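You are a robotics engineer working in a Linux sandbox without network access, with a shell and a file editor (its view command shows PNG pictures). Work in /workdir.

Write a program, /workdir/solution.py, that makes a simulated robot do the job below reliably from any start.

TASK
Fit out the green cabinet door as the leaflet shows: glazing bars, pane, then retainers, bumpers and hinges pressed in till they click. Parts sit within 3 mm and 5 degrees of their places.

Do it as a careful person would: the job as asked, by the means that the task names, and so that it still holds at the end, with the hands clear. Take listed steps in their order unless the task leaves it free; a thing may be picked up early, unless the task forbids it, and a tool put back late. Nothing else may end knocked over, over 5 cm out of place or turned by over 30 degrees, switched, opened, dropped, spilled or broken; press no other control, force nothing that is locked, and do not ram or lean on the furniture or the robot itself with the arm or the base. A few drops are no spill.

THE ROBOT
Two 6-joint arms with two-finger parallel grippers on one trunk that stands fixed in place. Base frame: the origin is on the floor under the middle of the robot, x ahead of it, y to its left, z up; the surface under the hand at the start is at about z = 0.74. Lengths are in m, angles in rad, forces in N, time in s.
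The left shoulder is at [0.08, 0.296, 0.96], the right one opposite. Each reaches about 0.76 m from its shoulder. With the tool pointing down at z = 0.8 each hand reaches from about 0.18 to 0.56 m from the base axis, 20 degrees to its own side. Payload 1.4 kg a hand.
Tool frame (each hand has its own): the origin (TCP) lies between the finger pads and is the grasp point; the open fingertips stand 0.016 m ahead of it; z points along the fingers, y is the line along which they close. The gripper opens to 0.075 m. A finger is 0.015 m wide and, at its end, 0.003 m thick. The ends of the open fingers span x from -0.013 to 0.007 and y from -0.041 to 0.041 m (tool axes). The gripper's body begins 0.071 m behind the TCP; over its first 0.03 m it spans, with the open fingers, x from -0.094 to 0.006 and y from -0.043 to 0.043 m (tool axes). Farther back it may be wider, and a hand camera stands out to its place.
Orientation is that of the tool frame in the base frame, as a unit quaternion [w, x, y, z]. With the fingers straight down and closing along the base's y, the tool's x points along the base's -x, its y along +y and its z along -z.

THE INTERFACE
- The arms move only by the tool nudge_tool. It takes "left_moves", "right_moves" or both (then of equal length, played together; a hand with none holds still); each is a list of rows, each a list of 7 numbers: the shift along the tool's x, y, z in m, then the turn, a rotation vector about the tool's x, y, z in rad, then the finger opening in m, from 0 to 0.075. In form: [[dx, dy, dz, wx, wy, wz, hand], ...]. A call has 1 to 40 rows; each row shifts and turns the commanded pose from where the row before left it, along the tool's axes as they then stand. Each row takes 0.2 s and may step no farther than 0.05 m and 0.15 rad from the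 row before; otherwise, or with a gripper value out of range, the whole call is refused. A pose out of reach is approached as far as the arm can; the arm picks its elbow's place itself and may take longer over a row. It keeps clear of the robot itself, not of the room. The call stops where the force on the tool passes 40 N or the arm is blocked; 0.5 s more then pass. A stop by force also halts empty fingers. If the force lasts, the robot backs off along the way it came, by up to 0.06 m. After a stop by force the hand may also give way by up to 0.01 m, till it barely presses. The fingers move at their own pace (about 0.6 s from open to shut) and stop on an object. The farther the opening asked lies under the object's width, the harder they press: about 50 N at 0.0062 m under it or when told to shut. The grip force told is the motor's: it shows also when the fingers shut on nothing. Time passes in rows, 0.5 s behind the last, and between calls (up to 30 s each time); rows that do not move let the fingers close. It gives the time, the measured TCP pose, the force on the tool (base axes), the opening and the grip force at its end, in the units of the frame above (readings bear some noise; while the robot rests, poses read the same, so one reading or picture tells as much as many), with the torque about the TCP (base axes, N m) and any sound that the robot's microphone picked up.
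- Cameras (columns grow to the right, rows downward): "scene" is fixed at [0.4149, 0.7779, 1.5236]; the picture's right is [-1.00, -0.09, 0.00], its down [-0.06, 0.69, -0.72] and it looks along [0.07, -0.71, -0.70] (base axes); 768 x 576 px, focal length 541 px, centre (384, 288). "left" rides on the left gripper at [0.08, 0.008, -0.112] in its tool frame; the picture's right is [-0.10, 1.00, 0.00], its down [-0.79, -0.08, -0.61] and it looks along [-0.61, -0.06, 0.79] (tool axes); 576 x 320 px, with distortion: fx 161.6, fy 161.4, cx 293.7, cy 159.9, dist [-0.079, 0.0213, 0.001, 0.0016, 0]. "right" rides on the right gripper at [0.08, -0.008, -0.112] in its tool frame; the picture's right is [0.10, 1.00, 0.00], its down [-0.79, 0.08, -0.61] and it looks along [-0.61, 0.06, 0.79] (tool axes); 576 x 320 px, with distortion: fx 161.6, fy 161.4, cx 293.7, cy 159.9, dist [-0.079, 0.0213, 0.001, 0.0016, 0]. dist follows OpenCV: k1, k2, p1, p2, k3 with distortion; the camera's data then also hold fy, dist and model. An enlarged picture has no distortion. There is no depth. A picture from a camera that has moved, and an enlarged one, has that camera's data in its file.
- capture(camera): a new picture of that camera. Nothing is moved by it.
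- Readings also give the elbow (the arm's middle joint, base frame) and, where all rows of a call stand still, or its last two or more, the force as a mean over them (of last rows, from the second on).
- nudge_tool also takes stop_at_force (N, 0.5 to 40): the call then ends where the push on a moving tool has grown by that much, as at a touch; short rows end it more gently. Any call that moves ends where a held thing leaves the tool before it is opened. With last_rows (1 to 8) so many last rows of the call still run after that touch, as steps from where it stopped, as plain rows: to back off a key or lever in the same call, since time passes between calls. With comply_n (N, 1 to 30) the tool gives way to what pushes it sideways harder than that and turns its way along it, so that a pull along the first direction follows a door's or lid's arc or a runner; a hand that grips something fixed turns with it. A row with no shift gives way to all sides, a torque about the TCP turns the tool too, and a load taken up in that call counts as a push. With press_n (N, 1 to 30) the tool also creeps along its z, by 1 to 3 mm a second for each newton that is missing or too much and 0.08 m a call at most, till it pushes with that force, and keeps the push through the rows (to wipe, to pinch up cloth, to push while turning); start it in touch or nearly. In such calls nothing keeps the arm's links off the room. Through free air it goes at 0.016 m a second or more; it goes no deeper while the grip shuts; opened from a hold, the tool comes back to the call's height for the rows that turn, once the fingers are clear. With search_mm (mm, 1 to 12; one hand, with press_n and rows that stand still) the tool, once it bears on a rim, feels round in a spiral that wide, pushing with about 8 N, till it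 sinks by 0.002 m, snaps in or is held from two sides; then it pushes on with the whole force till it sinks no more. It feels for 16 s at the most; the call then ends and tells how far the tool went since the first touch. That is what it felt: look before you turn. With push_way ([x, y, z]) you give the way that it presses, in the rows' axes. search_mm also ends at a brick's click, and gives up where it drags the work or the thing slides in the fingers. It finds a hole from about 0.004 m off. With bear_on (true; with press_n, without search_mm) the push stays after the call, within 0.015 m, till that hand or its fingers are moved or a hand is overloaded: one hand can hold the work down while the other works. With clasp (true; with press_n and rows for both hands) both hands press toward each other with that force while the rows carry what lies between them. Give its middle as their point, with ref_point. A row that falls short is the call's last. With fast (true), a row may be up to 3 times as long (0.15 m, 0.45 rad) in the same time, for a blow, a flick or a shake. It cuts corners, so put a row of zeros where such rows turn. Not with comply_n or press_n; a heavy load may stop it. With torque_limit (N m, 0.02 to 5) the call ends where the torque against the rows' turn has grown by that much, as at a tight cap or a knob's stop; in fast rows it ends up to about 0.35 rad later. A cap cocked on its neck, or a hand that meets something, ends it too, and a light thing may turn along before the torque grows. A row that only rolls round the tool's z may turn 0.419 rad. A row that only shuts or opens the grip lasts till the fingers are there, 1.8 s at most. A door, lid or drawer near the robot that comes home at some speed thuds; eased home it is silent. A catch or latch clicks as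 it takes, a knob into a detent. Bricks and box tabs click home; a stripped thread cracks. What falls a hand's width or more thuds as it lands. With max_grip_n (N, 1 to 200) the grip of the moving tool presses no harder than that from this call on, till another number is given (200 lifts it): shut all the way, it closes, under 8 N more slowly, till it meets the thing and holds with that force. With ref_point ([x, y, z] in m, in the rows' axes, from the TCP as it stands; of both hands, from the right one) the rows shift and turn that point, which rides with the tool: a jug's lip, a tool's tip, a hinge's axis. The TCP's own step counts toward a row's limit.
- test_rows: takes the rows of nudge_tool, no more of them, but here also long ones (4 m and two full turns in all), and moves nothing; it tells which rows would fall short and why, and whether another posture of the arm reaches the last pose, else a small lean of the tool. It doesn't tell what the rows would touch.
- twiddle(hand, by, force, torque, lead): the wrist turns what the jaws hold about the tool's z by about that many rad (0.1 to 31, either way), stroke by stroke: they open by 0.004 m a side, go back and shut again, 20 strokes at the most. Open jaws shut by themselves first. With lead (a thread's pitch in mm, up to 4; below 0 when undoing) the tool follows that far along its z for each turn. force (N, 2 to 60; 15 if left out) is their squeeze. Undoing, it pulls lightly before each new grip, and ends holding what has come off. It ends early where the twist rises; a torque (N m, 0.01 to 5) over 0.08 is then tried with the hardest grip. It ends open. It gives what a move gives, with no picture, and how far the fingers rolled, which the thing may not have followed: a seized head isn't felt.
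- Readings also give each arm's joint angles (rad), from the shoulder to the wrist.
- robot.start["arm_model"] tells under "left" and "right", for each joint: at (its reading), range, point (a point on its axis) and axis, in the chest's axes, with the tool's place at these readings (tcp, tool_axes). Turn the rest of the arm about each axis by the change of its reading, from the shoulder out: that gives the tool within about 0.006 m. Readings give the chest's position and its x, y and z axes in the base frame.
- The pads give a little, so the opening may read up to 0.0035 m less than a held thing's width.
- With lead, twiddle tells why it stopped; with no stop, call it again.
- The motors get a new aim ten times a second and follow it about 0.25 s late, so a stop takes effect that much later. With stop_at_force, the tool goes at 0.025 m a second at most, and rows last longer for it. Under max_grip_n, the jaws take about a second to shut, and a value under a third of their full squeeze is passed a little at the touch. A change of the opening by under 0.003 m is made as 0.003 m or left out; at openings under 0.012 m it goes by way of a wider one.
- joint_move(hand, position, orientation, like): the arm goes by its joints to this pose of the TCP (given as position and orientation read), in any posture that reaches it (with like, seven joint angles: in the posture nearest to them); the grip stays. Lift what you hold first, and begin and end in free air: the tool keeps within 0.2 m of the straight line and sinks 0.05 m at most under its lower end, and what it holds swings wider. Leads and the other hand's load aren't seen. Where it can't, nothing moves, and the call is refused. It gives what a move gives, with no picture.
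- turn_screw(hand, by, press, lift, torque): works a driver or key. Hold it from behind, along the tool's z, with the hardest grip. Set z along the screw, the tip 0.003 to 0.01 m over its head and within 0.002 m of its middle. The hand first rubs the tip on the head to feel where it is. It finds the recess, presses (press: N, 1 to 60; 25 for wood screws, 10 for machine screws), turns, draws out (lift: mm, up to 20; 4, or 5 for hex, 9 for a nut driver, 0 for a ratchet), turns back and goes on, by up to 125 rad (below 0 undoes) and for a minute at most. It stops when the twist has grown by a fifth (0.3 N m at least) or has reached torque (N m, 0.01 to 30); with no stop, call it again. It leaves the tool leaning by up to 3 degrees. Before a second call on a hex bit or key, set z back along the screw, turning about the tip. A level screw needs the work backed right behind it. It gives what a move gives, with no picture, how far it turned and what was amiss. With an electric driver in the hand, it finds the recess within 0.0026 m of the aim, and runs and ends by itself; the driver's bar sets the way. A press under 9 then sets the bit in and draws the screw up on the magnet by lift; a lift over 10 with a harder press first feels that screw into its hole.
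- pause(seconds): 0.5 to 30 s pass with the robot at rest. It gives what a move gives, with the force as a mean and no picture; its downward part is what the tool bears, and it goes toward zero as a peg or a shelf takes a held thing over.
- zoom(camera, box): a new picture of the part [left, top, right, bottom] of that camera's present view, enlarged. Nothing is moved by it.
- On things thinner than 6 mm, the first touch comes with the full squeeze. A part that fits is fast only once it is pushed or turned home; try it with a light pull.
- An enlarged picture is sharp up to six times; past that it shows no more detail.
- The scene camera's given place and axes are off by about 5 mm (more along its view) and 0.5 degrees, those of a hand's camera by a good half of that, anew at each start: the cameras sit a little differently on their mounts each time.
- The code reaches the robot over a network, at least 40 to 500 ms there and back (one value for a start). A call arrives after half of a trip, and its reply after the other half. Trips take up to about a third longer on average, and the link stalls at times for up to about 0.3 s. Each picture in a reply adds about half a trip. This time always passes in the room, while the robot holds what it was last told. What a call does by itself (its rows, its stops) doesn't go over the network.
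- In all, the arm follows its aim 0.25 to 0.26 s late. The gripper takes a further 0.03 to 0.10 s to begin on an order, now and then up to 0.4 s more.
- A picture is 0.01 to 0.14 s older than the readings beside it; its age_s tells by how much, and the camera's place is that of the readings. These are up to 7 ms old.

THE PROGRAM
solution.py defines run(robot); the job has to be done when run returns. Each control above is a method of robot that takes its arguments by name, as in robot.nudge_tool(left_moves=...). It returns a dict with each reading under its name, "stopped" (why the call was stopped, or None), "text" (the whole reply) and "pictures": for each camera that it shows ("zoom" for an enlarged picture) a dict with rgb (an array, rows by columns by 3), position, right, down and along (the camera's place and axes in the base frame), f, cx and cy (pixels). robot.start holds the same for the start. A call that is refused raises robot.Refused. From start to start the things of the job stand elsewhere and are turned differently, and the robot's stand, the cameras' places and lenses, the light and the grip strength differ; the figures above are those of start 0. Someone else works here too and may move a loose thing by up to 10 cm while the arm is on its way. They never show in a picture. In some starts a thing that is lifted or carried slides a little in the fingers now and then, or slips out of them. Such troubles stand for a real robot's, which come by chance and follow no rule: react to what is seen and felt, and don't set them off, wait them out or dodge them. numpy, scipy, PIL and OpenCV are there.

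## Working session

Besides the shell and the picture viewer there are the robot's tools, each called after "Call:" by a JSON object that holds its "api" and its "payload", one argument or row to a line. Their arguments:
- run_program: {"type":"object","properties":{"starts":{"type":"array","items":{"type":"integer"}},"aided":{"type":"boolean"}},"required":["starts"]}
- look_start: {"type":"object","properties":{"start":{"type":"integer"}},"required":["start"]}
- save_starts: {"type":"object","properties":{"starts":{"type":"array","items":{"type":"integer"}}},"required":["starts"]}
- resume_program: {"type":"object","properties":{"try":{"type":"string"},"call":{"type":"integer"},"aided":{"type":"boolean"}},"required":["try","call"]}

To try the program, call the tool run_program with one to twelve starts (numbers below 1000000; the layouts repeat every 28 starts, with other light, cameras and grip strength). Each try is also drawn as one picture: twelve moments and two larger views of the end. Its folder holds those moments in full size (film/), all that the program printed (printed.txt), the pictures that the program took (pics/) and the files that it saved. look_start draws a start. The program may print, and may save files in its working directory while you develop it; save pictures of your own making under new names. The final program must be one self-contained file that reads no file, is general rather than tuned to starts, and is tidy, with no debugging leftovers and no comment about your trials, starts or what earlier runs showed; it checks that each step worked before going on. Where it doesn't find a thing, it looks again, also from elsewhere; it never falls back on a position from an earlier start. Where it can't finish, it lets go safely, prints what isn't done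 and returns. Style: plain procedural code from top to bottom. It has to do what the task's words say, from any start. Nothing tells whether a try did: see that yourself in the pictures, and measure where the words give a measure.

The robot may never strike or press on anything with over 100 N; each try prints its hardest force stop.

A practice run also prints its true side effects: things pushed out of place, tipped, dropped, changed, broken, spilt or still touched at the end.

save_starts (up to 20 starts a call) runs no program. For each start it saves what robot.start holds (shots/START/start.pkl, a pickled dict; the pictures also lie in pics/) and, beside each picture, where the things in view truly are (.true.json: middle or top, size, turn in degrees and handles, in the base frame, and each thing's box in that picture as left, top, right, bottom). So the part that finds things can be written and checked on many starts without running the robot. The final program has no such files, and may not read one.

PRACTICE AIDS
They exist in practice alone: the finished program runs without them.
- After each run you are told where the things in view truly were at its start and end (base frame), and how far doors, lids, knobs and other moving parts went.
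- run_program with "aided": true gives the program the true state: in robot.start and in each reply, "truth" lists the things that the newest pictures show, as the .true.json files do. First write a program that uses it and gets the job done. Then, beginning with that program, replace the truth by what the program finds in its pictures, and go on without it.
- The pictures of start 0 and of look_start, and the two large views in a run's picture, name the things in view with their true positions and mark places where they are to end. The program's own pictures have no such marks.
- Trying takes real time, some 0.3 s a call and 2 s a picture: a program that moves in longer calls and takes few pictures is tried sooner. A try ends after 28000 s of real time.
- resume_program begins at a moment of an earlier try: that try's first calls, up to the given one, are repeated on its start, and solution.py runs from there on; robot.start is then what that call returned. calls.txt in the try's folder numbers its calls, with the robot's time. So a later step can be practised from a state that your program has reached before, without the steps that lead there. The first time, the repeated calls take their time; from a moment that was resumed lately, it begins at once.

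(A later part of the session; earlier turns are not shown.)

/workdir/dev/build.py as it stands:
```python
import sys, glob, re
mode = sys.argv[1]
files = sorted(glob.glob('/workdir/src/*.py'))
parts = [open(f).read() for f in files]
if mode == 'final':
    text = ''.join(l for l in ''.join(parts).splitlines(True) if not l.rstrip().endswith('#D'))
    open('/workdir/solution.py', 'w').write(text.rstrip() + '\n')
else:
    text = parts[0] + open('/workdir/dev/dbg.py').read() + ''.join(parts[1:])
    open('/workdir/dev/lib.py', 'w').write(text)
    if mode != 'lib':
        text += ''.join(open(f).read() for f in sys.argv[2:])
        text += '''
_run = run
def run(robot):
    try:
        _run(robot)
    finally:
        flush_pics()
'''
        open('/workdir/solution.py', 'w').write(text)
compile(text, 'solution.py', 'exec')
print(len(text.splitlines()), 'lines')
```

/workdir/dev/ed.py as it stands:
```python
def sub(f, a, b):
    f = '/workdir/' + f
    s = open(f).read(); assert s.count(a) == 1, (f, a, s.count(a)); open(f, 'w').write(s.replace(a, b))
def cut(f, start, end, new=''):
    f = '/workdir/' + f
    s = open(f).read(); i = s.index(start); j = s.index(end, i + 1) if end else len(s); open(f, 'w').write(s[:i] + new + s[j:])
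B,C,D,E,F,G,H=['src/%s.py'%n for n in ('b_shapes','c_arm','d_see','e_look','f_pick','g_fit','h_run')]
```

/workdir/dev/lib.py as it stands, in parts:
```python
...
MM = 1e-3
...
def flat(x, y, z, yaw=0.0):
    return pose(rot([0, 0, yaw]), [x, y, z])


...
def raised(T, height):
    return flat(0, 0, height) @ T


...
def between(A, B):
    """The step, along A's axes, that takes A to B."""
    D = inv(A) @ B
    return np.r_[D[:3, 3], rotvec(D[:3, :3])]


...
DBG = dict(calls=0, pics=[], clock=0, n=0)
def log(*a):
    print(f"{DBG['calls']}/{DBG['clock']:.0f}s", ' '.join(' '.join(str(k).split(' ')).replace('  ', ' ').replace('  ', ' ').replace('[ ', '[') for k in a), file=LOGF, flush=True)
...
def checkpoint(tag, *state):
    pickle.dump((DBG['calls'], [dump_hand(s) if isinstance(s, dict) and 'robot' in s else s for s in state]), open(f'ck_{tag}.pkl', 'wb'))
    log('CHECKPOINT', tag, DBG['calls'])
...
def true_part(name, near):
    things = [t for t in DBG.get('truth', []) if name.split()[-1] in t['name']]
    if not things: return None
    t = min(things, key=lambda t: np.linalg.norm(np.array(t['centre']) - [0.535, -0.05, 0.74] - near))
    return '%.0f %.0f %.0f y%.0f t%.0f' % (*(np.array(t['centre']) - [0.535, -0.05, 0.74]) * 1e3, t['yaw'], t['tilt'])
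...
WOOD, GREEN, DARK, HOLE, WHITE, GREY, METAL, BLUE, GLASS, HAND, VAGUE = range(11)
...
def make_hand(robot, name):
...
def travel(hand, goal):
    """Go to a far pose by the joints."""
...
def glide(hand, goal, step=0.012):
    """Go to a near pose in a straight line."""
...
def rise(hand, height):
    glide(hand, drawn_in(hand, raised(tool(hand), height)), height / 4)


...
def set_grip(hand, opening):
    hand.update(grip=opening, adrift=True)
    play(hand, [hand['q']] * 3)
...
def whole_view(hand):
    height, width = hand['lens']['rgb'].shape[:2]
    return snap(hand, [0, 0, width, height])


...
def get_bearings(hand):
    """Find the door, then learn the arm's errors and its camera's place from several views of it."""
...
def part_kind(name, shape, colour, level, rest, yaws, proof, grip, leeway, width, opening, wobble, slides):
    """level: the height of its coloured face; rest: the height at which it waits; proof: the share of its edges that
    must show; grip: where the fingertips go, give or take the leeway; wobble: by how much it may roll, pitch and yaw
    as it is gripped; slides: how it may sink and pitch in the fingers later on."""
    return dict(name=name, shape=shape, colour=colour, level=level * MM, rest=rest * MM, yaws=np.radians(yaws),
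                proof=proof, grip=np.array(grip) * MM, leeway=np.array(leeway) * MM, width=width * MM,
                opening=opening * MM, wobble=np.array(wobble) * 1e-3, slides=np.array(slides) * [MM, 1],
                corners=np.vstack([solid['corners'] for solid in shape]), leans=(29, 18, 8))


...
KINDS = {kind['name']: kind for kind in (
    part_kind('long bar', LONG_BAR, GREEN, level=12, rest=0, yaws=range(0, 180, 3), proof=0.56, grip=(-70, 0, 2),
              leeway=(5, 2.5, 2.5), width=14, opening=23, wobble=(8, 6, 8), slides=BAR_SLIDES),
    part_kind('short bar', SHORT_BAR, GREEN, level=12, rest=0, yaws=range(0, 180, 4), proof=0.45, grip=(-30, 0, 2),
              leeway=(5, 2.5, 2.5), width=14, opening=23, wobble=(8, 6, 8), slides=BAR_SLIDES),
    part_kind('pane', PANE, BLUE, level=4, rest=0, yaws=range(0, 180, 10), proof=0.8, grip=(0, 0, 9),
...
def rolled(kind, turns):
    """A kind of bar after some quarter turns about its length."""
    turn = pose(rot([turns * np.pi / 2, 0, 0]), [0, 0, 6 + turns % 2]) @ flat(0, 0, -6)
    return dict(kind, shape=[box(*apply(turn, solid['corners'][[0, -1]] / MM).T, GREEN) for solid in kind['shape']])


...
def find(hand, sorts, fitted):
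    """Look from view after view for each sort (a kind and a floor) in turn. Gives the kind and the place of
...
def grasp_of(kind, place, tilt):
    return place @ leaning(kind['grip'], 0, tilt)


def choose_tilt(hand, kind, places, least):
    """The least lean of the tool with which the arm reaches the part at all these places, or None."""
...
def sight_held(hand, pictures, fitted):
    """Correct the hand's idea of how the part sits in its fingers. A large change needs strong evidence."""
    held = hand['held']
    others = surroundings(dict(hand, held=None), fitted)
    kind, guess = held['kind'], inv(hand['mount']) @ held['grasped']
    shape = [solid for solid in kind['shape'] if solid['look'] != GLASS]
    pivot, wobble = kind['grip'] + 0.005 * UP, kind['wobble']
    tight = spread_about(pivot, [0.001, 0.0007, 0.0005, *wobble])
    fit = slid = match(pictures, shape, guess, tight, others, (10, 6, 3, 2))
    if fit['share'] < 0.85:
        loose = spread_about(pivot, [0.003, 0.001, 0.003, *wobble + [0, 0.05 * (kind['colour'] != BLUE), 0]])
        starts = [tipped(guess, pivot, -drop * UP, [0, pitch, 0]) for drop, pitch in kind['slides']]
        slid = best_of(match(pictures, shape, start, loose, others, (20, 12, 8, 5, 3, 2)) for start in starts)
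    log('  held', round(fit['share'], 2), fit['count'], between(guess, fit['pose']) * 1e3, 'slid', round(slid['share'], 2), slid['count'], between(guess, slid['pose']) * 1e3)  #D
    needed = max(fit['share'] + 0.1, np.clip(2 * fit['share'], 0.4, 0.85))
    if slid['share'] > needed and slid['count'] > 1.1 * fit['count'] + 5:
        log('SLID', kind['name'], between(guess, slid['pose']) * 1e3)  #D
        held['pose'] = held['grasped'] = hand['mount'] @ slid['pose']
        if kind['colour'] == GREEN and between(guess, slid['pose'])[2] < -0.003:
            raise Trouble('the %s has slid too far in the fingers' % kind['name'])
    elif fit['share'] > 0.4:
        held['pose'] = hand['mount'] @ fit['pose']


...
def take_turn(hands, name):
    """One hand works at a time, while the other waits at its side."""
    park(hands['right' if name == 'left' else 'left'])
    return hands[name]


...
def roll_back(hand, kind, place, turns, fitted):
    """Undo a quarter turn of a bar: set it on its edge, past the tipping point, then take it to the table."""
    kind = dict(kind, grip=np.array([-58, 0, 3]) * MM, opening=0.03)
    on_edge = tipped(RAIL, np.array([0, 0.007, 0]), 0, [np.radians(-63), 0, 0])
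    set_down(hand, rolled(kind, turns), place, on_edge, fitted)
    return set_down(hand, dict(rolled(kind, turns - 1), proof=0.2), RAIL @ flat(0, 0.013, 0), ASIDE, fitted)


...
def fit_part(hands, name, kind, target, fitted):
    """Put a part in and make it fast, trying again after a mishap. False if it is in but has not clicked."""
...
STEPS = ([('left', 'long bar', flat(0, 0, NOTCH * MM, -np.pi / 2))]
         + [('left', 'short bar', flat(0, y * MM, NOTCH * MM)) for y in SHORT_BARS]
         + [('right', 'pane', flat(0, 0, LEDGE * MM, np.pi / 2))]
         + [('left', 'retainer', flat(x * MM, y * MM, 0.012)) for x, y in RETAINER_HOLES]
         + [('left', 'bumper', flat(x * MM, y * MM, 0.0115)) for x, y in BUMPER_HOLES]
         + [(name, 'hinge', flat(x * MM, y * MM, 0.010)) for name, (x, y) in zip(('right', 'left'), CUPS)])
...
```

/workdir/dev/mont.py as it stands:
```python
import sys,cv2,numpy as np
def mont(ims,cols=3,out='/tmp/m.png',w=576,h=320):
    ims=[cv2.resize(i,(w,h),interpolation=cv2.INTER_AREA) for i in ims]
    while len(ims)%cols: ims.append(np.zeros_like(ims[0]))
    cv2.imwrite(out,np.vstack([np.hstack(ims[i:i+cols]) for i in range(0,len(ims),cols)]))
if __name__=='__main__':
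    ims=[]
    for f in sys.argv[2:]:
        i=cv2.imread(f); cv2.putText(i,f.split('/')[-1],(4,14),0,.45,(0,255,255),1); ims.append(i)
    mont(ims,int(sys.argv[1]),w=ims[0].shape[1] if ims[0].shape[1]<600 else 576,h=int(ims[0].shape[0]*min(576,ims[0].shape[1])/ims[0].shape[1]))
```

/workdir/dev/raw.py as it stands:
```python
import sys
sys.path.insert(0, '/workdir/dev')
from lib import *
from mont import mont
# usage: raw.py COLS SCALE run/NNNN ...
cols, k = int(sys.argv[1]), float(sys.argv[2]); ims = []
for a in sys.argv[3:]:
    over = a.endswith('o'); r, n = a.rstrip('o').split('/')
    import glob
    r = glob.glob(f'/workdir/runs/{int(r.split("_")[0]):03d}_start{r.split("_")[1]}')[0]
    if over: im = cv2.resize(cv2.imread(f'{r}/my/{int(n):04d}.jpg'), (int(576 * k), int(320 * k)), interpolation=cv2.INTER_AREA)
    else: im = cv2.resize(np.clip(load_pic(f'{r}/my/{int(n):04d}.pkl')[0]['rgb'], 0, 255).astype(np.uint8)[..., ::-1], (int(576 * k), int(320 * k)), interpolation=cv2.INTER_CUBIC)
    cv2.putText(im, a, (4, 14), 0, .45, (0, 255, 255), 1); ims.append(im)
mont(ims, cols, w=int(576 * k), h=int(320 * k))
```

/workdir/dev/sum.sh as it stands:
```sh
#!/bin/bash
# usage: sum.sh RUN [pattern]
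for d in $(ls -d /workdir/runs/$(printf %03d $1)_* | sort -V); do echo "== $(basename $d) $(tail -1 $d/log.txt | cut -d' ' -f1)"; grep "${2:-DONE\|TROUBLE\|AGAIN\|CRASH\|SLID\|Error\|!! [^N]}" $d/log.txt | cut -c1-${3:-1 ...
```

Call:
{"api": "run_program", "payload": {
  "starts": [59,62,63],
  "aided": true
}}

```text
start 59: the program ran to its end; ended at 682 s after 504 calls; force stops 0; side effects: none; picture: runs/048_start59/film.png
truly, at the start (base frame, m): long glazing bar middle [0.521, 0.196, 0.746], turned -2.0 degrees; short glazing bar middle [0.516, 0.153, 0.746], turned -90.0 degrees; short glazing bar middle [0.457, 0.291, 0.746], turned -85.0 degrees; clear pane middle [0.436, -0.38, 0.757], turned -5.0 degrees; glass retainer middle [0.39, 0.4, 0.758], turned -92.0 degrees; glass retainer middle [0.442, 0.398, 0.758], turned -92.0 degrees; glass retainer middle [0.494, 0.396, 0.758], turned -92.0 degrees; glass retainer middle [0.388, 0.352, 0.758], turned -92.0 degrees; stem bumper middle [0.44, 0.35, 0.757], turned -92.0 degrees; stem bumper middle [0.492, 0.348, 0.757], turned -92.0 degrees; cup hinge middle [0.711, 0.227, 0.78], turned -79.0 degrees; cup hinge middle [0.61, 0.361, 0.78], turned -91.0 degrees; fittings block middle [0.441, 0.374, 0.748], turned -92.0 degrees; green door frame middle [0.535, -0.05, 0.751], turned -90.0 degrees
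truly, at the end (base frame, m): long glazing bar middle [0.534, -0.049, 0.751], turned -90.0 degrees; short glazing bar middle [0.534, -0.09, 0.751], turned -90.0 degrees; short glazing bar middle [0.534, -0.008, 0.751], turned -90.0 degrees; clear pane middle [0.436, -0.38, 0.757], turned -5.0 degrees; glass retainer middle [0.39, 0.4, 0.758], turned -92.0 degrees; glass retainer middle [0.442, 0.398, 0.758], turned -92.0 degrees; glass retainer middle [0.494, 0.396, 0.758], turned -92.0 degrees; glass retainer middle [0.388, 0.352, 0.758], turned -92.0 degrees; stem bumper middle [0.44, 0.35, 0.757], turned -92.0 degrees; stem bumper middle [0.492, 0.348, 0.757], turned -92.0 degrees; cup hinge middle [0.711, 0.227, 0.78], turned -79.0 degrees; cup hinge middle [0.61, 0.361, 0.78], turned -91.0 degrees; green door frame middle [0.534, -0.049, 0.751], turned -90.0 degrees; leaflet middle [0.875, -0.08, 0.873], turned -84.0 degrees; fittings block middle [0.441, 0.374, 0.748], turned -92.0 degrees
Trying again: a part slipped out of the left hand.

start 62: the program ran to its end; ended at 1244 s after 781 calls; force stops 0; side effects: none; picture: runs/048_start62/film.png
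truly, at the start (base frame, m): long glazing bar middle [0.491, 0.185, 0.746], turned 0.0 degrees; short glazing bar middle [0.485, 0.25, 0.746], turned -94.0 degrees; short glazing bar middle [0.501, 0.3, 0.746], turned -86.0 degrees; clear pane middle [0.536, -0.375, 0.757], turned -15.0 degrees; glass retainer middle [0.401, 0.411, 0.758], turned -80.0 degrees; glass retainer middle [0.452, 0.42, 0.758], turned -80.0 degrees; glass retainer middle [0.503, 0.429, 0.758], turned -80.0 degrees; glass retainer middle [0.41, 0.363, 0.758], turned -80.0 degrees; stem bumper middle [0.461, 0.373, 0.757], turned -80.0 degrees; stem bumper middle [0.512, 0.382, 0.757], turned -80.0 degrees; cup hinge middle [0.7, 0.268, 0.78], turned -76.0 degrees; cup hinge middle [0.657, 0.357, 0.78], turned -106.0 degrees; green door frame middle [0.535, -0.05, 0.751], turned -90.0 degrees; fittings block middle [0.457, 0.396, 0.748], turned -80.0 degrees
truly, at the end (base frame, m): long glazing bar middle [0.535, -0.05, 0.751], turned -90.0 degrees; short glazing bar middle [0.429, 0.113, 0.769], turned -87.0 degrees; short glazing bar middle [0.536, -0.091, 0.751], turned -90.0 degrees; clear pane middle [0.536, -0.375, 0.757], turned -15.0 degrees; glass retainer middle [0.401, 0.411, 0.758], turned -80.0 degrees; glass retainer middle [0.452, 0.42, 0.758], turned -80.0 degrees; glass retainer middle [0.503, 0.429, 0.758], turned -80.0 degrees; glass retainer middle [0.41, 0.363, 0.758], turned -80.0 degrees; stem bumper middle [0.461, 0.373, 0.757], turned -80.0 degrees; stem bumper middle [0.512, 0.382, 0.757], turned -80.0 degrees; cup hinge middle [0.7, 0.268, 0.78], turned -76.0 degrees; cup hinge middle [0.657, 0.357, 0.78], turned -106.0 degrees; green door frame middle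 [0.535, -0.05, 0.751], turned -90.0 degrees
Trying again: the short bar has slid too far in the fingers.
Trying again: no short bar was found.
Trying again: no short bar was found.
Trying again: no short bar was found.
Trying again: no short bar was found.
Trying again: no short bar was found.
Trying again: no short bar was found.
Trying again: no short bar was found.
Trying again: no short bar was found.
Trying again: no short bar was found.

start 63: the program ran to its end; ended at 366 s after 259 calls; force stops 0; side effects: none; picture: runs/048_start63/film.png
truly, at the start (base frame, m): long glazing bar middle [0.498, 0.176, 0.746], turned 2.0 degrees; short glazing bar middle [0.507, 0.228, 0.746], turned -77.0 degrees; short glazing bar middle [0.47, 0.292, 0.746], turned -87.0 degrees; clear pane middle [0.653, -0.369, 0.757], turned 16.0 degrees; glass retainer middle [0.351, 0.417, 0.758], turned -101.0 degrees; glass retainer middle [0.402, 0.407, 0.758], turned -101.0 degrees; glass retainer middle [0.453, 0.397, 0.758], turned -101.0 degrees; glass retainer middle [0.342, 0.37, 0.758], turned -101.0 degrees; stem bumper middle [0.393, 0.36, 0.757], turned -101.0 degrees; stem bumper middle [0.444, 0.35, 0.757], turned -101.0 degrees; cup hinge middle [0.684, 0.263, 0.78], turned -68.0 degrees; cup hinge middle [0.681, 0.395, 0.78], turned -78.0 degrees; fittings block middle [0.397, 0.383, 0.748], turned -101.0 degrees; green door frame middle [0.535, -0.05, 0.751], turned -90.0 degrees
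truly, at the end (base frame, m): long glazing bar middle [0.534, -0.049, 0.751], turned -90.0 degrees; short glazing bar middle [0.535, -0.091, 0.751], turned -90.0 degrees; short glazing bar middle [0.352, -0.048, 0.746], turned 0.0 degrees; clear pane middle [0.653, -0.369, 0.757], turned 16.0 degrees; glass retainer middle [0.351, 0.417, 0.758], turned -101.0 degrees; glass retainer middle [0.402, 0.407, 0.758], turned -101.0 degrees; glass retainer middle [0.453, 0.397, 0.758], turned -101.0 degrees; glass retainer middle [0.342, 0.37, 0.758], turned -101.0 degrees; stem bumper middle [0.393, 0.36, 0.757], turned -101.0 degrees; stem bumper middle [0.444, 0.35, 0.757], turned -101.0 degrees; cup hinge middle [0.684, 0.263, 0.78], turned -68.0 degrees; cup hinge middle [0.681, 0.395, 0.78], turned -78.0 degrees; green door frame middle [0.535, -0.049, 0.751], turned -90.0 degrees; fittings block middle [0.397, 0.383, 0.748], turned -101.0 degrees
```

```bash
cd /workdir && dev/sum.sh 48 "TURNS\|STAGED\|TEST\|Trouble:\|TROUBLE\|Error\|!!\|DONE\|SLID\|AGAIN" 130; python3 dev/build.py dev dev/e26.py
```

```text
== 048_start59 504/682s
77/103s DONE long bar 0 0 11 y-90 t0
121/161s DONE short bar 0 -41 11 y-90 t0
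153/208s STAGED [-104.5 150.8 28.2] -101 163 29 y135 t90
185/251s STAGED [-185. 0. 0.] -182 1 7 y-180 t90
214/292s STAGED [-104.5 150.8 28.2] -102 164 28 y82 t180
245/334s STAGED [-185. 0. 0.] -180 -2 6 y0 t180
275/372s STAGED [-79.6 342.5 -0.1] -78 341 6 y95 t180
276/374s TEST 2
282/383s TURNS short bar [86.5 57.2 99.4 59.6] 282 -78 341 6 y95 t180
284/385s TURNS short bar [142.6 90.3 165.1 92.7] 284 -78 341 6 y95 t180
299/406s  !! stopped in row 5 (left hand): the held thing left the tool; the commanded pose is now the measured one []
299/406s TROUBLE a part slipped out of the left hand ['-1 0 11 y-90 t0', '0 -41 11 y-90 t0', '-94 338 6 y96 t180']
308/419s TURNS short bar [86.1 57.5 99.1 63.8] 308 -94 338 6 y96 t180
310/421s TURNS short bar [145.3 92. 169.8 94.9] 310 -94 338 6 y96 t180
324/439s SLID short bar [-1.8 -0.2 0.6 -1.1 16.7 -0.2]
339/463s STAGED [-104.5 150.8 28.2] -98 163 29 y-65 t90
372/507s STAGED [-185. 0. 0.] -181 -1 7 y-179 t90
376/512s TURNS short bar [25.6 85.9 31.9 67.4] 376 -181 -1 7 y-179 t90
378/515s TURNS short bar [75.7 184. 94.1 149. ] 378 -181 -1 7 y-179 t90
408/560s STAGED [-104.5 150.8 28.2] -106 168 28 y-97 t0
441/605s STAGED [-185. 0. 0.] -183 -1 6 y180 t0
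445/610s TURNS short bar [95.3 44. 86. 28.8] 445 -183 -1 6 y180 t0
447/613s TURNS short bar [193.9 99.8 167.6 89.1] 447 -183 -1 6 y180 t0
504/682s DONE short bar -1 42 11 y-90 t0
== 048_start62 
77/108s DONE long bar 1 1 11 y-90 t0
120/168s DONE short bar 1 -41 11 y-90 t0
143/202s SLID short bar [0.2 -1.4 7.4 -0.1 -103.5 -11.3]
153/216s STAGED [-104.5 150.8 28.2] -106 153 29 y-146 t90
187/262s STAGED [-185. 0. 0.] -183 1 7 y180 t90
216/304s STAGED [-104.5 150.8 28.2] -106 163 28 y83 t180
246/345s STAGED [-185. 0. 0.] -181 1 6 y1 t180
276/385s STAGED [-52.7 301.6 -0.2] -51 301 6 y87 t180
277/387s TEST 2
283/396s TURNS short bar [59. 32.4 69.5 32.2] 283 -51 301 6 y87 t180
285/399s TURNS short bar [120.9 64.8 137.1 59.2] 285 -51 301 6 y87 t180
314/441s STAGED [-104.5 150.8 28.2] -105 165 29 y-76 t90
335/469s SLID short bar [2. -0.4 -3. 0.4 31. -2. ]
335/469s TROUBLE the short bar has slid too far in the fingers ['0 0 11 y-90 t0', '-188 3 15 y95 t90', '1 -41 11 y-90 t0']
397/576s TROUBLE no short bar was found ['0 0 11 y-90 t0', '-106 163 29 y-87 t90', '1 -41 11 y-90 t0']
445/659s TROUBLE no short bar was found ['0 0 11 y-90 t0', '-106 163 29 y-87 t90', '1 -41 11 y-90 t0']
493/743s TROUBLE no short bar was found ['0 0 11 y-90 t0', '-106 163 29 y-87 t90', '1 -41 11 y-90 t0']
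541/826s TROUBLE no short bar was found ['0 0 11 y-90 t0', '-106 163 29 y-87 t90', '1 -41 11 y-90 t0']
589/909s TROUBLE no short bar was found ['0 0 11 y-90 t0', '-106 163 29 y-87 t90', '1 -41 11 y-90 t0']
637/992s TROUBLE no short bar was found ['0 0 11 y-90 t0', '-106 163 29 y-87 t90', '1 -41 11 y-90 t0']
685/1076s TROUBLE no short bar was found ['0 0 11 y-90 t0', '-106 163 29 y-87 t90', '1 -41 11 y-90 t0']
733/1160s TROUBLE no short bar was found ['0 0 11 y-90 t0', '-106 163 29 y-87 t90', '1 -41 11 y-90 t0']
781/1244s TROUBLE no short bar was found ['0 0 11 y-90 t0', '-106 163 29 y-87 t90', '1 -41 11 y-90 t0']
<run_path>.Trouble: the short bar could not be fitted
== 048_start63 
77/110s DONE long bar 0 1 11 y-90 t0
131/184s DONE short bar 0 -41 11 y-90 t0
165/235s STAGED [-104.5 150.8 28.2] -103 158 29 y-151 t90
192/272s STAGED [-185. 0. 0.] -185 4 7 y180 t90
220/314s STAGED [-104.5 150.8 28.2] -104 162 28 y82 t180
251/357s STAGED [-185. 0. 0.] -183 2 6 y0 t180
<run_path>.Trouble: the short bar is no longer where it was
1643 lines
```

Call:
{"api": "run_program", "payload": {
  "starts": [59,62,63],
  "aided": true
}}

```text
start 59: the program ran to its end; ended at 59 s after 42 calls; force stops 0; side effects: cup hinge1 is still touched; picture: runs/049_start59/film.png
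truly, at the start (base frame, m): long glazing bar middle [0.521, 0.196, 0.746], turned -2.0 degrees; short glazing bar middle [0.516, 0.153, 0.746], turned -90.0 degrees; short glazing bar middle [0.457, 0.291, 0.746], turned -85.0 degrees; clear pane middle [0.436, -0.38, 0.757], turned -5.0 degrees; glass retainer middle [0.39, 0.4, 0.758], turned -92.0 degrees; glass retainer middle [0.442, 0.398, 0.758], turned -92.0 degrees; glass retainer middle [0.494, 0.396, 0.758], turned -92.0 degrees; glass retainer middle [0.388, 0.352, 0.758], turned -92.0 degrees; stem bumper middle [0.44, 0.35, 0.757], turned -92.0 degrees; stem bumper middle [0.492, 0.348, 0.757], turned -92.0 degrees; cup hinge middle [0.711, 0.227, 0.78], turned -79.0 degrees; cup hinge middle [0.61, 0.361, 0.78], turned -91.0 degrees; fittings block middle [0.441, 0.374, 0.748], turned -92.0 degrees; green door frame middle [0.535, -0.05, 0.751], turned -90.0 degrees
truly, at the end (base frame, m): long glazing bar middle [0.521, 0.196, 0.746], turned -2.0 degrees; short glazing bar middle [0.516, 0.153, 0.746], turned -90.0 degrees; short glazing bar middle [0.457, 0.291, 0.746], turned -85.0 degrees; clear pane middle [0.436, -0.38, 0.757], turned -5.0 degrees; glass retainer middle [0.39, 0.4, 0.758], turned -92.0 degrees; glass retainer middle [0.442, 0.398, 0.758], turned -92.0 degrees; glass retainer middle [0.494, 0.396, 0.758], turned -92.0 degrees; glass retainer middle [0.388, 0.352, 0.758], turned -92.0 degrees; stem bumper middle [0.44, 0.35, 0.757], turned -92.0 degrees; stem bumper middle [0.492, 0.348, 0.757], turned -92.0 degrees; cup hinge middle [0.711, 0.227, 0.78], turned -79.0 degrees; cup hinge middle [0.604, 0.361, 0.868], turned -91.0 degrees; fittings block middle [0.441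, 0.374, 0.748], turned -92.0 degrees; green door frame middle [0.535, -0.05, 0.751], turned -90.0 degrees

start 62: the program ran to its end; ended at 71 s after 49 calls; force stops 0; side effects: none; picture: runs/049_start62/film.png
truly, at the start (base frame, m): long glazing bar middle [0.491, 0.185, 0.746], turned 0.0 degrees; short glazing bar middle [0.485, 0.25, 0.746], turned -94.0 degrees; short glazing bar middle [0.501, 0.3, 0.746], turned -86.0 degrees; clear pane middle [0.536, -0.375, 0.757], turned -15.0 degrees; glass retainer middle [0.401, 0.411, 0.758], turned -80.0 degrees; glass retainer middle [0.452, 0.42, 0.758], turned -80.0 degrees; glass retainer middle [0.503, 0.429, 0.758], turned -80.0 degrees; glass retainer middle [0.41, 0.363, 0.758], turned -80.0 degrees; stem bumper middle [0.461, 0.373, 0.757], turned -80.0 degrees; stem bumper middle [0.512, 0.382, 0.757], turned -80.0 degrees; cup hinge middle [0.7, 0.268, 0.78], turned -76.0 degrees; cup hinge middle [0.657, 0.357, 0.78], turned -106.0 degrees; green door frame middle [0.535, -0.05, 0.751], turned -90.0 degrees; fittings block middle [0.457, 0.396, 0.748], turned -80.0 degrees
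truly, at the end (base frame, m): long glazing bar middle [0.491, 0.185, 0.746], turned 0.0 degrees; short glazing bar middle [0.485, 0.25, 0.746], turned -94.0 degrees; short glazing bar middle [0.501, 0.3, 0.746], turned -86.0 degrees; clear pane middle [0.536, -0.375, 0.757], turned -15.0 degrees; glass retainer middle [0.401, 0.411, 0.758], turned -80.0 degrees; glass retainer middle [0.452, 0.42, 0.758], turned -80.0 degrees; glass retainer middle [0.503, 0.429, 0.758], turned -80.0 degrees; glass retainer middle [0.41, 0.363, 0.758], turned -80.0 degrees; stem bumper middle [0.461, 0.373, 0.757], turned -80.0 degrees; stem bumper middle [0.512, 0.382, 0.757], turned -80.0 degrees; cup hinge middle [0.7, 0.268, 0.78], turned -76.0 degrees; cup hinge middle [0.752, 0.359, 0.758], turned -87.0 degrees; fittings block middle [0.457, 0.396, 0.748], turned -80.0 degrees; leaflet middle [0.83, -0.037, 0.873], turned -95.0 degrees; green door frame middle [0.535, -0.05, 0.751], turned -90.0 degrees

start 63: the program ran to its end; ended at 72 s after 49 calls; force stops 0; side effects: cup hinge0 is still touched; picture: runs/049_start63/film.png
truly, at the start (base frame, m): long glazing bar middle [0.498, 0.176, 0.746], turned 2.0 degrees; short glazing bar middle [0.507, 0.228, 0.746], turned -77.0 degrees; short glazing bar middle [0.47, 0.292, 0.746], turned -87.0 degrees; clear pane middle [0.653, -0.369, 0.757], turned 16.0 degrees; glass retainer middle [0.351, 0.417, 0.758], turned -101.0 degrees; glass retainer middle [0.402, 0.407, 0.758], turned -101.0 degrees; glass retainer middle [0.453, 0.397, 0.758], turned -101.0 degrees; glass retainer middle [0.342, 0.37, 0.758], turned -101.0 degrees; stem bumper middle [0.393, 0.36, 0.757], turned -101.0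 degrees; stem bumper middle [0.444, 0.35, 0.757], turned -101.0 degrees; cup hinge middle [0.684, 0.263, 0.78], turned -68.0 degrees; cup hinge middle [0.681, 0.395, 0.78], turned -78.0 degrees; fittings block middle [0.397, 0.383, 0.748], turned -101.0 degrees; green door frame middle [0.535, -0.05, 0.751], turned -90.0 degrees
truly, at the end (base frame, m): long glazing bar middle [0.498, 0.176, 0.746], turned 2.0 degrees; short glazing bar middle [0.507, 0.228, 0.746], turned -77.0 degrees; short glazing bar middle [0.47, 0.292, 0.746], turned -87.0 degrees; clear pane middle [0.653, -0.369, 0.757], turned 16.0 degrees; glass retainer middle [0.351, 0.417, 0.758], turned -101.0 degrees; glass retainer middle [0.402, 0.407, 0.758], turned -101.0 degrees; glass retainer middle [0.453, 0.397, 0.758], turned -101.0 degrees; glass retainer middle [0.342, 0.37, 0.758], turned -101.0 degrees; stem bumper middle [0.393, 0.36, 0.757], turned -101.0 degrees; stem bumper middle [0.444, 0.35, 0.757], turned -101.0 degrees; cup hinge middle [0.679, 0.264, 0.869], turned -68.0 degrees; cup hinge middle [0.681, 0.395, 0.78], turned -78.0 degrees; leaflet middle [0.882, 0.008, 0.873], turned -85.0 degrees; fittings block middle [0.397, 0.383, 0.748], turned -101.0 degrees; green door frame middle [0.535, -0.05, 0.751], turned -90.0 degrees
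```

```bash
cd /workdir && dev/sum.sh 49 "FOUND\|PICK\|STAGED\|TEST\|Trouble:\|TROUBLE\|Error\|!!\|DONE\|SLID\|AGAIN" 130
```

```text
== 049_start59 
30/42s PICK left hinge [75.1 411.8 0.2] yaw -1 tilt 42
<run_path>.Trouble: a pose is out of reach
== 049_start62 
35/50s PICK left hinge [120.5 413.2 0.1] yaw -15 tilt 48
49/71s  !! stopped in row 5 (left hand): the held thing left the tool; the commanded pose is now the measured one []
<run_path>.Trouble: a part slipped out of the left hand
== 049_start63 
34/50s PICK left hinge [148.4 317.3 -0. ] yaw 23 tilt 47
<run_path>.Trouble: a pose is out of reach
```

```bash
cd /workdir && tail -22 runs/048_start63/log.txt | head -12 | cut -c1-150; N=$(ls runs/048_start63/my/*.jpg | tail -1 | sed 's/.*\/0*//; s/.jpg//'); python3 dev/raw.py 2 1.0 48_63/${N}o 48_62/283o
```

```text
230/326s  part 0.7 77 [-103.9 161.2 22.3] [0.5 -0. -0.9 0.2 2.8 2.9] 0.53
232/330s  grasp miss [-0.8 1. -1.4]
233/331s  width 0.013 57.8 [-44.9 -1.1 45. ]
236/335s  held 0.34 49 [0.5 -0.2 -0.3 -0.5 5.3 -0.2] slid 0.35 50 [-0.1 -0.2 -0.2 -0.4 10.5 0.2]
236/335s  up [-105.1 161.2 128.5] 0 truth -106 162 128 y82 t180
241/343s  door 0.84 610 [0.7 0.1 -1.6 6.4 -2.9 -2.1]
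241/343s  held 0.69 115 [0.5 -0.1 -0.4 -0.6 6.3 2.8] slid 0.79 136 [-2.9 0. 0.6 -1.3 24.9 0.4]
241/343s  at [-1.5 -1.3 7.3 0. 20.1 0.5] truth -186 3 14 y0 t179 est [-186.3 1.4 13.3] 1
246/353s  set [0.2 1.1 -0.1 7.4 3. -1.5] [2.1, -2.4, -1.2]
251/357s STAGED [-185. 0. 0.] -183 2 6 y0 t180
253/359s PICK left short bar [-185. 0. 0.] yaw -90 tilt 29
257/364s  part 0.9 237 [-184.  0.7 2. ] [-0.7 1. 2. -0. -0.4 -3.6] 0.61
```

View /tmp/m.png

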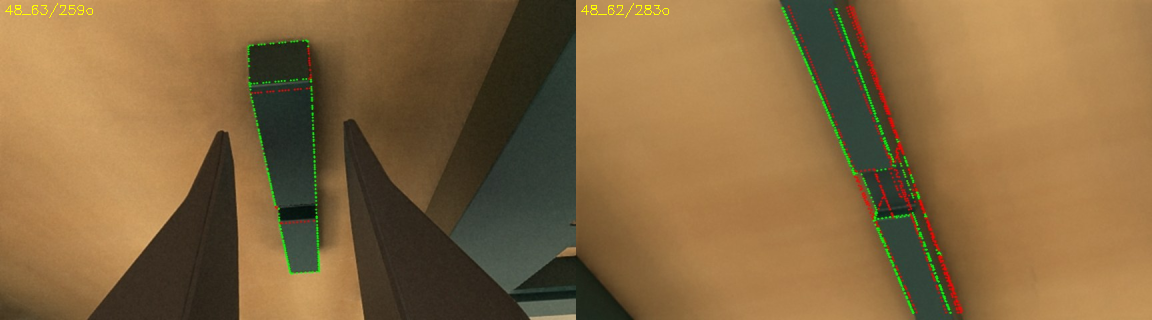

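```bash
cd /workdir/dev && cat > /tmp/ed3.py <<'EOF'
from ed import *
sub(H, "grip=np.array([-58, 0, 3]) * MM, opening=0.03)", "grip=np.array([-58, 0, 3]) * MM, opening=0.03, proof=0.2, may_sink=np.inf)")
sub(H, "dict(rolled(kind, turns - 1), proof=0.2)", "rolled(kind, turns - 1)")
sub(F, "leans=(29, 18, 8))", "leans=(29, 18, 8),\n                may_sink=0.003 if colour == GREEN else np.inf)")
sub(F, "if kind['colour'] == GREEN and between(guess, slid['pose'])[2] < -0.003:", "if between(guess, slid['pose'])[2] < -kind['may_sink']:")
EOF
PYTHONPATH=. python3 /tmp/ed3.py; cd ..
cat > dev/e26.py <<'EOF'
def run(robot):
    hands = DBG['hands'] = {name: make_hand(robot, name) for name in ('left', 'right')}
    fitted = []
    hand = take_turn(hands, 'left')
    get_bearings(hand)
    kind = KINDS['hinge']
    try:
        name, part, target = STEPS[-1]
        hand['mishaps'] = 2 * (int(abs(robot.start['left_position'][0]) * 1e4) % 2)
        place = find(hand, [(kind, 0)], fitted)[1]
        set_grip(hand, 0.0)
        k = dict(kind, grip=np.array([-25, 0, 70]) * MM)
        tilt = choose_tilt(hand, k, [place, place @ flat(0.075, 0, -0.03)], 29)
        travel(hand, raised(grasp_of(k, place, tilt), 0.05))
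        glide(hand, grasp_of(k, place, tilt))
        glide(hand, grasp_of(k, place @ flat(0.075, 0, -0.012), tilt))
        set_grip(hand, 0.03)
        rise(hand, 0.1)
        whole_view(hand)
        log('TEST', true_part('hinge', place[:3, 3]))
        checkpoint('toppled', *hands.values(), fitted)
        hand['mishaps'] = 0
        real, first = find, [1]
        globals()['find'] = lambda hand, sorts, fitted: real(hand, sorts[first.pop() if first else 0:], fitted)
        fit_part(hands, name, KINDS['hinge'], target, fitted)
    except Exception as t:
        log('CRASH', __import__('traceback').format_exc()[-400:])
EOF
python3 dev/build.py dev dev/e26.py
```

```text
1643 lines
```

Call:
{"api": "run_program", "payload": {
  "starts": [59,62,63],
  "aided": true
}}

```text
start 59: the program ran to its end; ended at 164 s after 113 calls; force stops 0; side effects: none; picture: runs/050_start59/film.png
truly, at the start (base frame, m): long glazing bar middle [0.521, 0.196, 0.746], turned -2.0 degrees; short glazing bar middle [0.516, 0.153, 0.746], turned -90.0 degrees; short glazing bar middle [0.457, 0.291, 0.746], turned -85.0 degrees; clear pane middle [0.436, -0.38, 0.757], turned -5.0 degrees; glass retainer middle [0.39, 0.4, 0.758], turned -92.0 degrees; glass retainer middle [0.442, 0.398, 0.758], turned -92.0 degrees; glass retainer middle [0.494, 0.396, 0.758], turned -92.0 degrees; glass retainer middle [0.388, 0.352, 0.758], turned -92.0 degrees; stem bumper middle [0.44, 0.35, 0.757], turned -92.0 degrees; stem bumper middle [0.492, 0.348, 0.757], turned -92.0 degrees; cup hinge middle [0.711, 0.227, 0.78], turned -79.0 degrees; cup hinge middle [0.61, 0.361, 0.78], turned -91.0 degrees; fittings block middle [0.441, 0.374, 0.748], turned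 -92.0 degrees; green door frame middle [0.535, -0.05, 0.751], turned -90.0 degrees
truly, at the end (base frame, m): long glazing bar middle [0.521, 0.196, 0.746], turned -2.0 degrees; short glazing bar middle [0.516, 0.153, 0.746], turned -90.0 degrees; short glazing bar middle [0.457, 0.291, 0.746], turned -85.0 degrees; clear pane middle [0.436, -0.38, 0.757], turned -5.0 degrees; glass retainer middle [0.39, 0.4, 0.758], turned -92.0 degrees; glass retainer middle [0.442, 0.398, 0.758], turned -92.0 degrees; glass retainer middle [0.494, 0.396, 0.758], turned -92.0 degrees; glass retainer middle [0.388, 0.352, 0.758], turned -92.0 degrees; stem bumper middle [0.44, 0.35, 0.757], turned -92.0 degrees; stem bumper middle [0.492, 0.348, 0.757], turned -92.0 degrees; cup hinge middle [0.642, 0.06, 0.79], turned -90.0 degrees; cup hinge middle [0.676, 0.343, 0.758], turned -92.0 degrees; green door frame middle [0.535, -0.05, 0.751], turned -90.0 degrees; leaflet middle [0.875, -0.08, 0.873], turned -84.0 degrees; fittings block middle [0.441, 0.374, 0.748], turned -92.0 degrees
Trying again: no toppled hinge was found.

start 62: the program ran to its end; ended at 138 s after 93 calls; force stops 0; side effects: none; picture: runs/050_start62/film.png
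truly, at the start (base frame, m): long glazing bar middle [0.491, 0.185, 0.746], turned 0.0 degrees; short glazing bar middle [0.485, 0.25, 0.746], turned -94.0 degrees; short glazing bar middle [0.501, 0.3, 0.746], turned -86.0 degrees; clear pane middle [0.536, -0.375, 0.757], turned -15.0 degrees; glass retainer middle [0.401, 0.411, 0.758], turned -80.0 degrees; glass retainer middle [0.452, 0.42, 0.758], turned -80.0 degrees; glass retainer middle [0.503, 0.429, 0.758], turned -80.0 degrees; glass retainer middle [0.41, 0.363, 0.758], turned -80.0 degrees; stem bumper middle [0.461, 0.373, 0.757], turned -80.0 degrees; stem bumper middle [0.512, 0.382, 0.757], turned -80.0 degrees; cup hinge middle [0.7, 0.268, 0.78], turned -76.0 degrees; cup hinge middle [0.657, 0.357, 0.78], turned -106.0 degrees; green door frame middle [0.535, -0.05, 0.751], turned -90.0 degrees; fittings block middle [0.457, 0.396, 0.748], turned -80.0 degrees
truly, at the end (base frame, m): long glazing bar middle [0.491, 0.185, 0.746], turned 0.0 degrees; short glazing bar middle [0.485, 0.25, 0.746], turned -94.0 degrees; short glazing bar middle [0.501, 0.3, 0.746], turned -86.0 degrees; clear pane middle [0.536, -0.375, 0.757], turned -15.0 degrees; glass retainer middle [0.401, 0.411, 0.758], turned -80.0 degrees; glass retainer middle [0.452, 0.42, 0.758], turned -80.0 degrees; glass retainer middle [0.503, 0.429, 0.758], turned -80.0 degrees; glass retainer middle [0.41, 0.363, 0.758], turned -80.0 degrees; stem bumper middle [0.461, 0.373, 0.757], turned -80.0 degrees; stem bumper middle [0.512, 0.382, 0.757], turned -80.0 degrees; cup hinge middle [0.642, 0.06, 0.79], turned -89.0 degrees; cup hinge middle [0.72, 0.33, 0.757], turned -107.0 degrees; green door frame middle [0.535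, -0.05, 0.751], turned -90.0 degrees; leaflet middle [0.83, -0.037, 0.873], turned -95.0 degrees; fittings block middle [0.457, 0.396, 0.748], turned -80.0 degrees
Trying again: the toppled hinge is no longer where it was.

start 63: the program ran to its end; ended at 149 s after 99 calls; force stops 0; side effects: none; picture: runs/050_start63/film.png
truly, at the start (base frame, m): long glazing bar middle [0.498, 0.176, 0.746], turned 2.0 degrees; short glazing bar middle [0.507, 0.228, 0.746], turned -77.0 degrees; short glazing bar middle [0.47, 0.292, 0.746], turned -87.0 degrees; clear pane middle [0.653, -0.369, 0.757], turned 16.0 degrees; glass retainer middle [0.351, 0.417, 0.758], turned -101.0 degrees; glass retainer middle [0.402, 0.407, 0.758], turned -101.0 degrees; glass retainer middle [0.453, 0.397, 0.758], turned -101.0 degrees; glass retainer middle [0.342, 0.37, 0.758], turned -101.0 degrees; stem bumper middle [0.393, 0.36, 0.757], turned -101.0 degrees; stem bumper middle [0.444, 0.35, 0.757], turned -101.0 degrees; cup hinge middle [0.684, 0.263, 0.78], turned -68.0 degrees; cup hinge middle [0.681, 0.395, 0.78], turned -78.0 degrees; fittings block middle [0.397, 0.383, 0.748], turned -101.0 degrees; green door frame middle [0.535, -0.05, 0.751], turned -90.0 degrees
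truly, at the end (base frame, m): long glazing bar middle [0.498, 0.176, 0.746], turned 2.0 degrees; short glazing bar middle [0.507, 0.228, 0.746], turned -77.0 degrees; short glazing bar middle [0.47, 0.292, 0.746], turned -87.0 degrees; clear pane middle [0.653, -0.369, 0.757], turned 16.0 degrees; glass retainer middle [0.351, 0.417, 0.758], turned -101.0 degrees; glass retainer middle [0.402, 0.407, 0.758], turned -101.0 degrees; glass retainer middle [0.453, 0.397, 0.758], turned -101.0 degrees; glass retainer middle [0.342, 0.37, 0.758], turned -101.0 degrees; stem bumper middle [0.393, 0.36, 0.757], turned -101.0 degrees; stem bumper middle [0.444, 0.35, 0.757], turned -101.0 degrees; cup hinge middle [0.741, 0.292, 0.757], turned -61.0 degrees; cup hinge middle [0.642, 0.06, 0.79], turned -90.0 degrees; green door frame middle [0.535, -0.05, 0.751], turned -90.0 degrees; leaflet middle [0.882, 0.008, 0.873], turned -85.0 degrees; fittings block middle [0.397, 0.383, 0.748], turned -101.0 degrees
Trying again: the toppled hinge is no longer where it was.
```

```bash
cd /workdir && dev/sum.sh 50 "FOUND\|PICK\|STAGED\|TEST\|Trouble:\|TROUBLE\|Error\|!!\|DONE\|SLID\|AGAIN" 130
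```

```text
== 050_start59 113/164s
35/54s TEST 141 393 18 y-92 t91
72/108s TROUBLE no toppled hinge was found ['176 277 40 y-79 t0', '141 393 18 y-92 t91']
77/114s PICK left hinge [176.3 281.7 0. ] yaw 12 tilt 46
107/157s  !! None ['heard: snap']
113/164s DONE hinge 107 110 50 y-90 t0
== 050_start62 93/138s
38/59s TEST 185 380 17 y-107 t94
44/66s PICK left toppled hinge [149. 397.8 -0.2] yaw -14 tilt 48
49/75s TROUBLE the toppled hinge is no longer where it was ['165 318 40 y-76 t0', '185 380 17 y-107 t94']
56/84s PICK left hinge [164.2 320.9 0.2] yaw 13 tilt 49
87/131s  !! None ['heard: snap']
93/138s DONE hinge 107 110 50 y-89 t0
== 050_start63 99/149s
37/60s TEST 206 342 17 y-61 t94
45/70s PICK left toppled hinge [167.1 327.2 -0.2] yaw 30 tilt 54
50/79s TROUBLE the toppled hinge is no longer where it was ['206 342 17 y-61 t94', '146 445 40 y-78 t0']
57/88s PICK left hinge [144.2 452.2 0.2] yaw 12 tilt 47
92/142s  !! stopped in row 6 (left hand): the arm was blocked; the commanded pose is now the measured one ['heard: snap']
99/149s DONE hinge 107 110 50 y-90 t0
```

```bash
cd /workdir && for s in 59 62 63; do echo == $s; sed -n '/TEST/,/TROUBLE/p' runs/050_start$s/log.txt | head -22 | cut -c1-120; done; python3 dev/raw.py 3 0.85 50_59/37o 50_59/39o 50_59/41o 50_62/43o 50_62/49o 50_62/49 50_63/44o 50_63/50o 50_63/50
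```

```text
== 59
35/54s TEST 141 393 18 y-92 t91
35/54s CHECKPOINT toppled 35
38/58s  cand toppled hinge [-66. 459.5] -92 0.72
38/58s  part 0.33 14 [-71.2 460.6 -0.1] [-0.9 -5.3 -0.1 0.1 -0. 11.3] 0.15
38/58s  cand toppled hinge [-120. 461.5] -92 0.72
38/58s  part 0.3 13 [-123. 462.6 -0.1] [-1. -3. -0.1 0. 0. 2.7] 0.14
38/58s  cand toppled hinge [-156. 431.5] -4 0.71
38/58s  part 0.16 11 [-154.1 432.8 0.1] [1.9 1.4 0.1 -0. 0. 22.9] 0.12
38/58s  cand toppled hinge [-124. 411.5] -92 0.53
38/58s  part 0.34 17 [-123.6 413.1 0.1] [-1.6 0.4 0.1 -0. -0. -92.8] 0.17
38/58s  cand toppled hinge [-16. 457.5] -92 0.49
38/58s  cand toppled hinge [-106. 429.5] 4 0.48
40/60s  cand toppled hinge [-55.2 427.2] 4 0.81
40/60s  part 0.23 18 [-53.1 427.9 0.2] [2.2 0.5 0.2 0.1 0. -6.3] 0.2
40/60s  cand toppled hinge [100.8 395.2] -20 0.69
40/60s  part 0.45 28 [100.9 395.3 0.1] [0. 0.2 0.1 0.2 -0. -41.2] 0.41
40/60s  cand toppled hinge [222.8 189.2] -76 0.63
40/60s  part 0.26 8 [225.4 190.2 0.2] [-0.3 2.8 0.2 -0. -0. 8.4] 0.18
40/60s  cand toppled hinge [-63.2 455.2] -84 0.56
40/60s  part 0.22 10 [-64.4 455.4 0. ] [-0.4 -1.1 0. 0. 0. 10.6] 0.15
40/60s  cand toppled hinge [172.8 291.2] -100 0.53
40/60s  part 0.0 0 [176.5 290.5 0.3] [0. 3.8 0.3 -0. -0.1 22.3] 0.0
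== 62
38/59s TEST 185 380 17 y-107 t94
38/59s CHECKPOINT toppled 38
41/64s  cand toppled hinge [-55.1 438.3] -76 0.92
41/64s  part 0.32 12 [-53.7 438.4 0.1] [0.2 1.4 0.1 0. 0. 31.2] 0.18
41/64s  cand toppled hinge [-105.1 428.3] -76 0.84
41/64s  part 0.2 10 [-101.6 425.1 0.1] [3.9 2.7 0.1 -0. 0.1 10.1] 0.11
41/64s  cand toppled hinge [-39.1 460.3] 4 0.83
41/64s  part 0.26 15 [-40.8 457.9 -0. ] [-1.8 -2.3 -0. 0.1 -0. -28.4] 0.17
41/64s  cand toppled hinge [-89.1 450.3] 4 0.83
41/64s  part 0.23 14 [-91.4 450.9 -0. ] [-2.2 0.7 -0. 0. -0. -34.8] 0.17
41/64s  cand toppled hinge [-143.1 438.3] 12 0.68
41/64s  part 0.19 13 [-143.9 443.6 0.1] [0.4 5.4 0.1 -0. 0. 0.2] 0.17
41/64s  cand toppled hinge [-59.1 486.3] -84 0.68
41/64s  part 0.28 11 [-60.1 488.5 0.1] [-2.3 -0.7 0.1 0.1 -0. 60.7] 0.08
43/66s  cand toppled hinge [-54.7 440.5] -76 0.87
43/66s  part 0.25 16 [-59.8 435.8 -0.2] [3.4 -6.1 -0.2 0.1 0.1 -45.5] 0.15
43/66s  cand toppled hinge [-102.7 430.5] -76 0.83
43/66s  part 0.22 13 [-102.4 431.6 0. ] [-1. 0.5 0. -0. 0. -42.9] 0.18
43/66s  cand toppled hinge [-38.7 462.5] 4 0.82
43/66s  part 0.24 17 [-36.8 463.1 0. ] [2. 0.5 0. -0.2 0. 73.9] 0.17
43/66s  cand toppled hinge [-88.7 452.5] 4 0.8
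43/66s  part 0.2 14 [-89.8 453.8 -0.1] [-1.1 1.3 -0.1 -0.1 -0. 24. ] 0.14
== 63
37/60s TEST 206 342 17 y-61 t94
37/60s CHECKPOINT toppled 37
40/65s  cand toppled hinge [-200.5 449.7] -12 0.76
40/65s  part 0.16 11 [-199.7 451.2 0. ] [0.5 1.7 0. -0.1 0. 66.7] 0.12
40/65s  cand toppled hinge [-162.5 473.7] -100 0.74
40/65s  part 0.44 18 [-165.6 475.6 0. ] [-1.4 -3.3 0. 0. -0. -28.5] 0.28
40/65s  cand toppled hinge [-108.5 463.7] -100 0.72
40/65s  part 0.32 15 [-112.9 465.8 -0.1] [-1.4 -4.6 -0.1 0. -0. -16.7] 0.12
40/65s  cand toppled hinge [-172.5 425.7] -100 0.6
40/65s  part 0.31 17 [-170.5 427.8 0.1] [-2.5 1.6 0.1 -0. -0. -74.9] 0.29
40/65s  cand toppled hinge [-150.5 439.7] -12 0.6
40/65s  part 0.32 21 [-148. 440.4 0.1] [2.4 1.2 0.1 -0. 0. -16.8] 0.26
40/65s  cand toppled hinge [-100.5 431.7] -12 0.59
40/65s  part 0.25 16 [-102.5 432.1 0. ] [-1.9 -0. 0. 0. -0. 8.4] 0.19
42/68s  cand toppled hinge [-97.5 431.8] -12 0.77
42/68s  part 0.21 18 [-97.9 433. 0.2] [-0.7 1.2 0.2 0.1 -0. 77.5] 0.17
42/68s  cand toppled hinge [294.5 709.8] -4 0.57
42/68s  part 0.0 0 [294.5 709.8 -0. ] [0. 0. -0. 0. -0. 0.] 0.0
42/68s  cand toppled hinge [-117.5 417.8] 44 0.56
42/68s  part 0.5 13 [-121.1 417.3 -0. ] [-2.9 2.2 -0. 0. -0. -19.1] 0.42
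42/68s  cand toppled hinge [234.5 473.8] -92 0.54
42/68s  part 0.6 9 [237.1 477.4 0.3] [-3.7 2.4 0.3 -0.1 -0.1 -10.7] 0.27[ WARN:0@0.182] global loadsave.cpp:275 findDecoder imread_('/workdir/runs/050_start59/my/0037.jpg'): can't open/read file: check file path/integrity
Traceback (most recent call last):
  File "/workdir/dev/raw.py", line 11, in <module>
    if over: im = cv2.resize(cv2.imread(f'{r}/my/{int(n):04d}.jpg'), (int(576 * k), int(320 * k)), interpolation=cv2.INTER_AREA)
                  ~~~~~~~~~~^^^^^^^^^^^^^^^^^^^^^^^^^^^^^^^^^^^^^^^^^^^^^^^^^^^^^^^^^^^^^^^^^^^^^^^^^^^^^^^^^^^^^^^^^^^^^^^^^^^^
cv2.error: OpenCV(4.12.0) /io/opencv/modules/imgproc/src/resize.cpp:4208: error: (-215:Assertion failed) !ssize.empty() in function 'resize'
```

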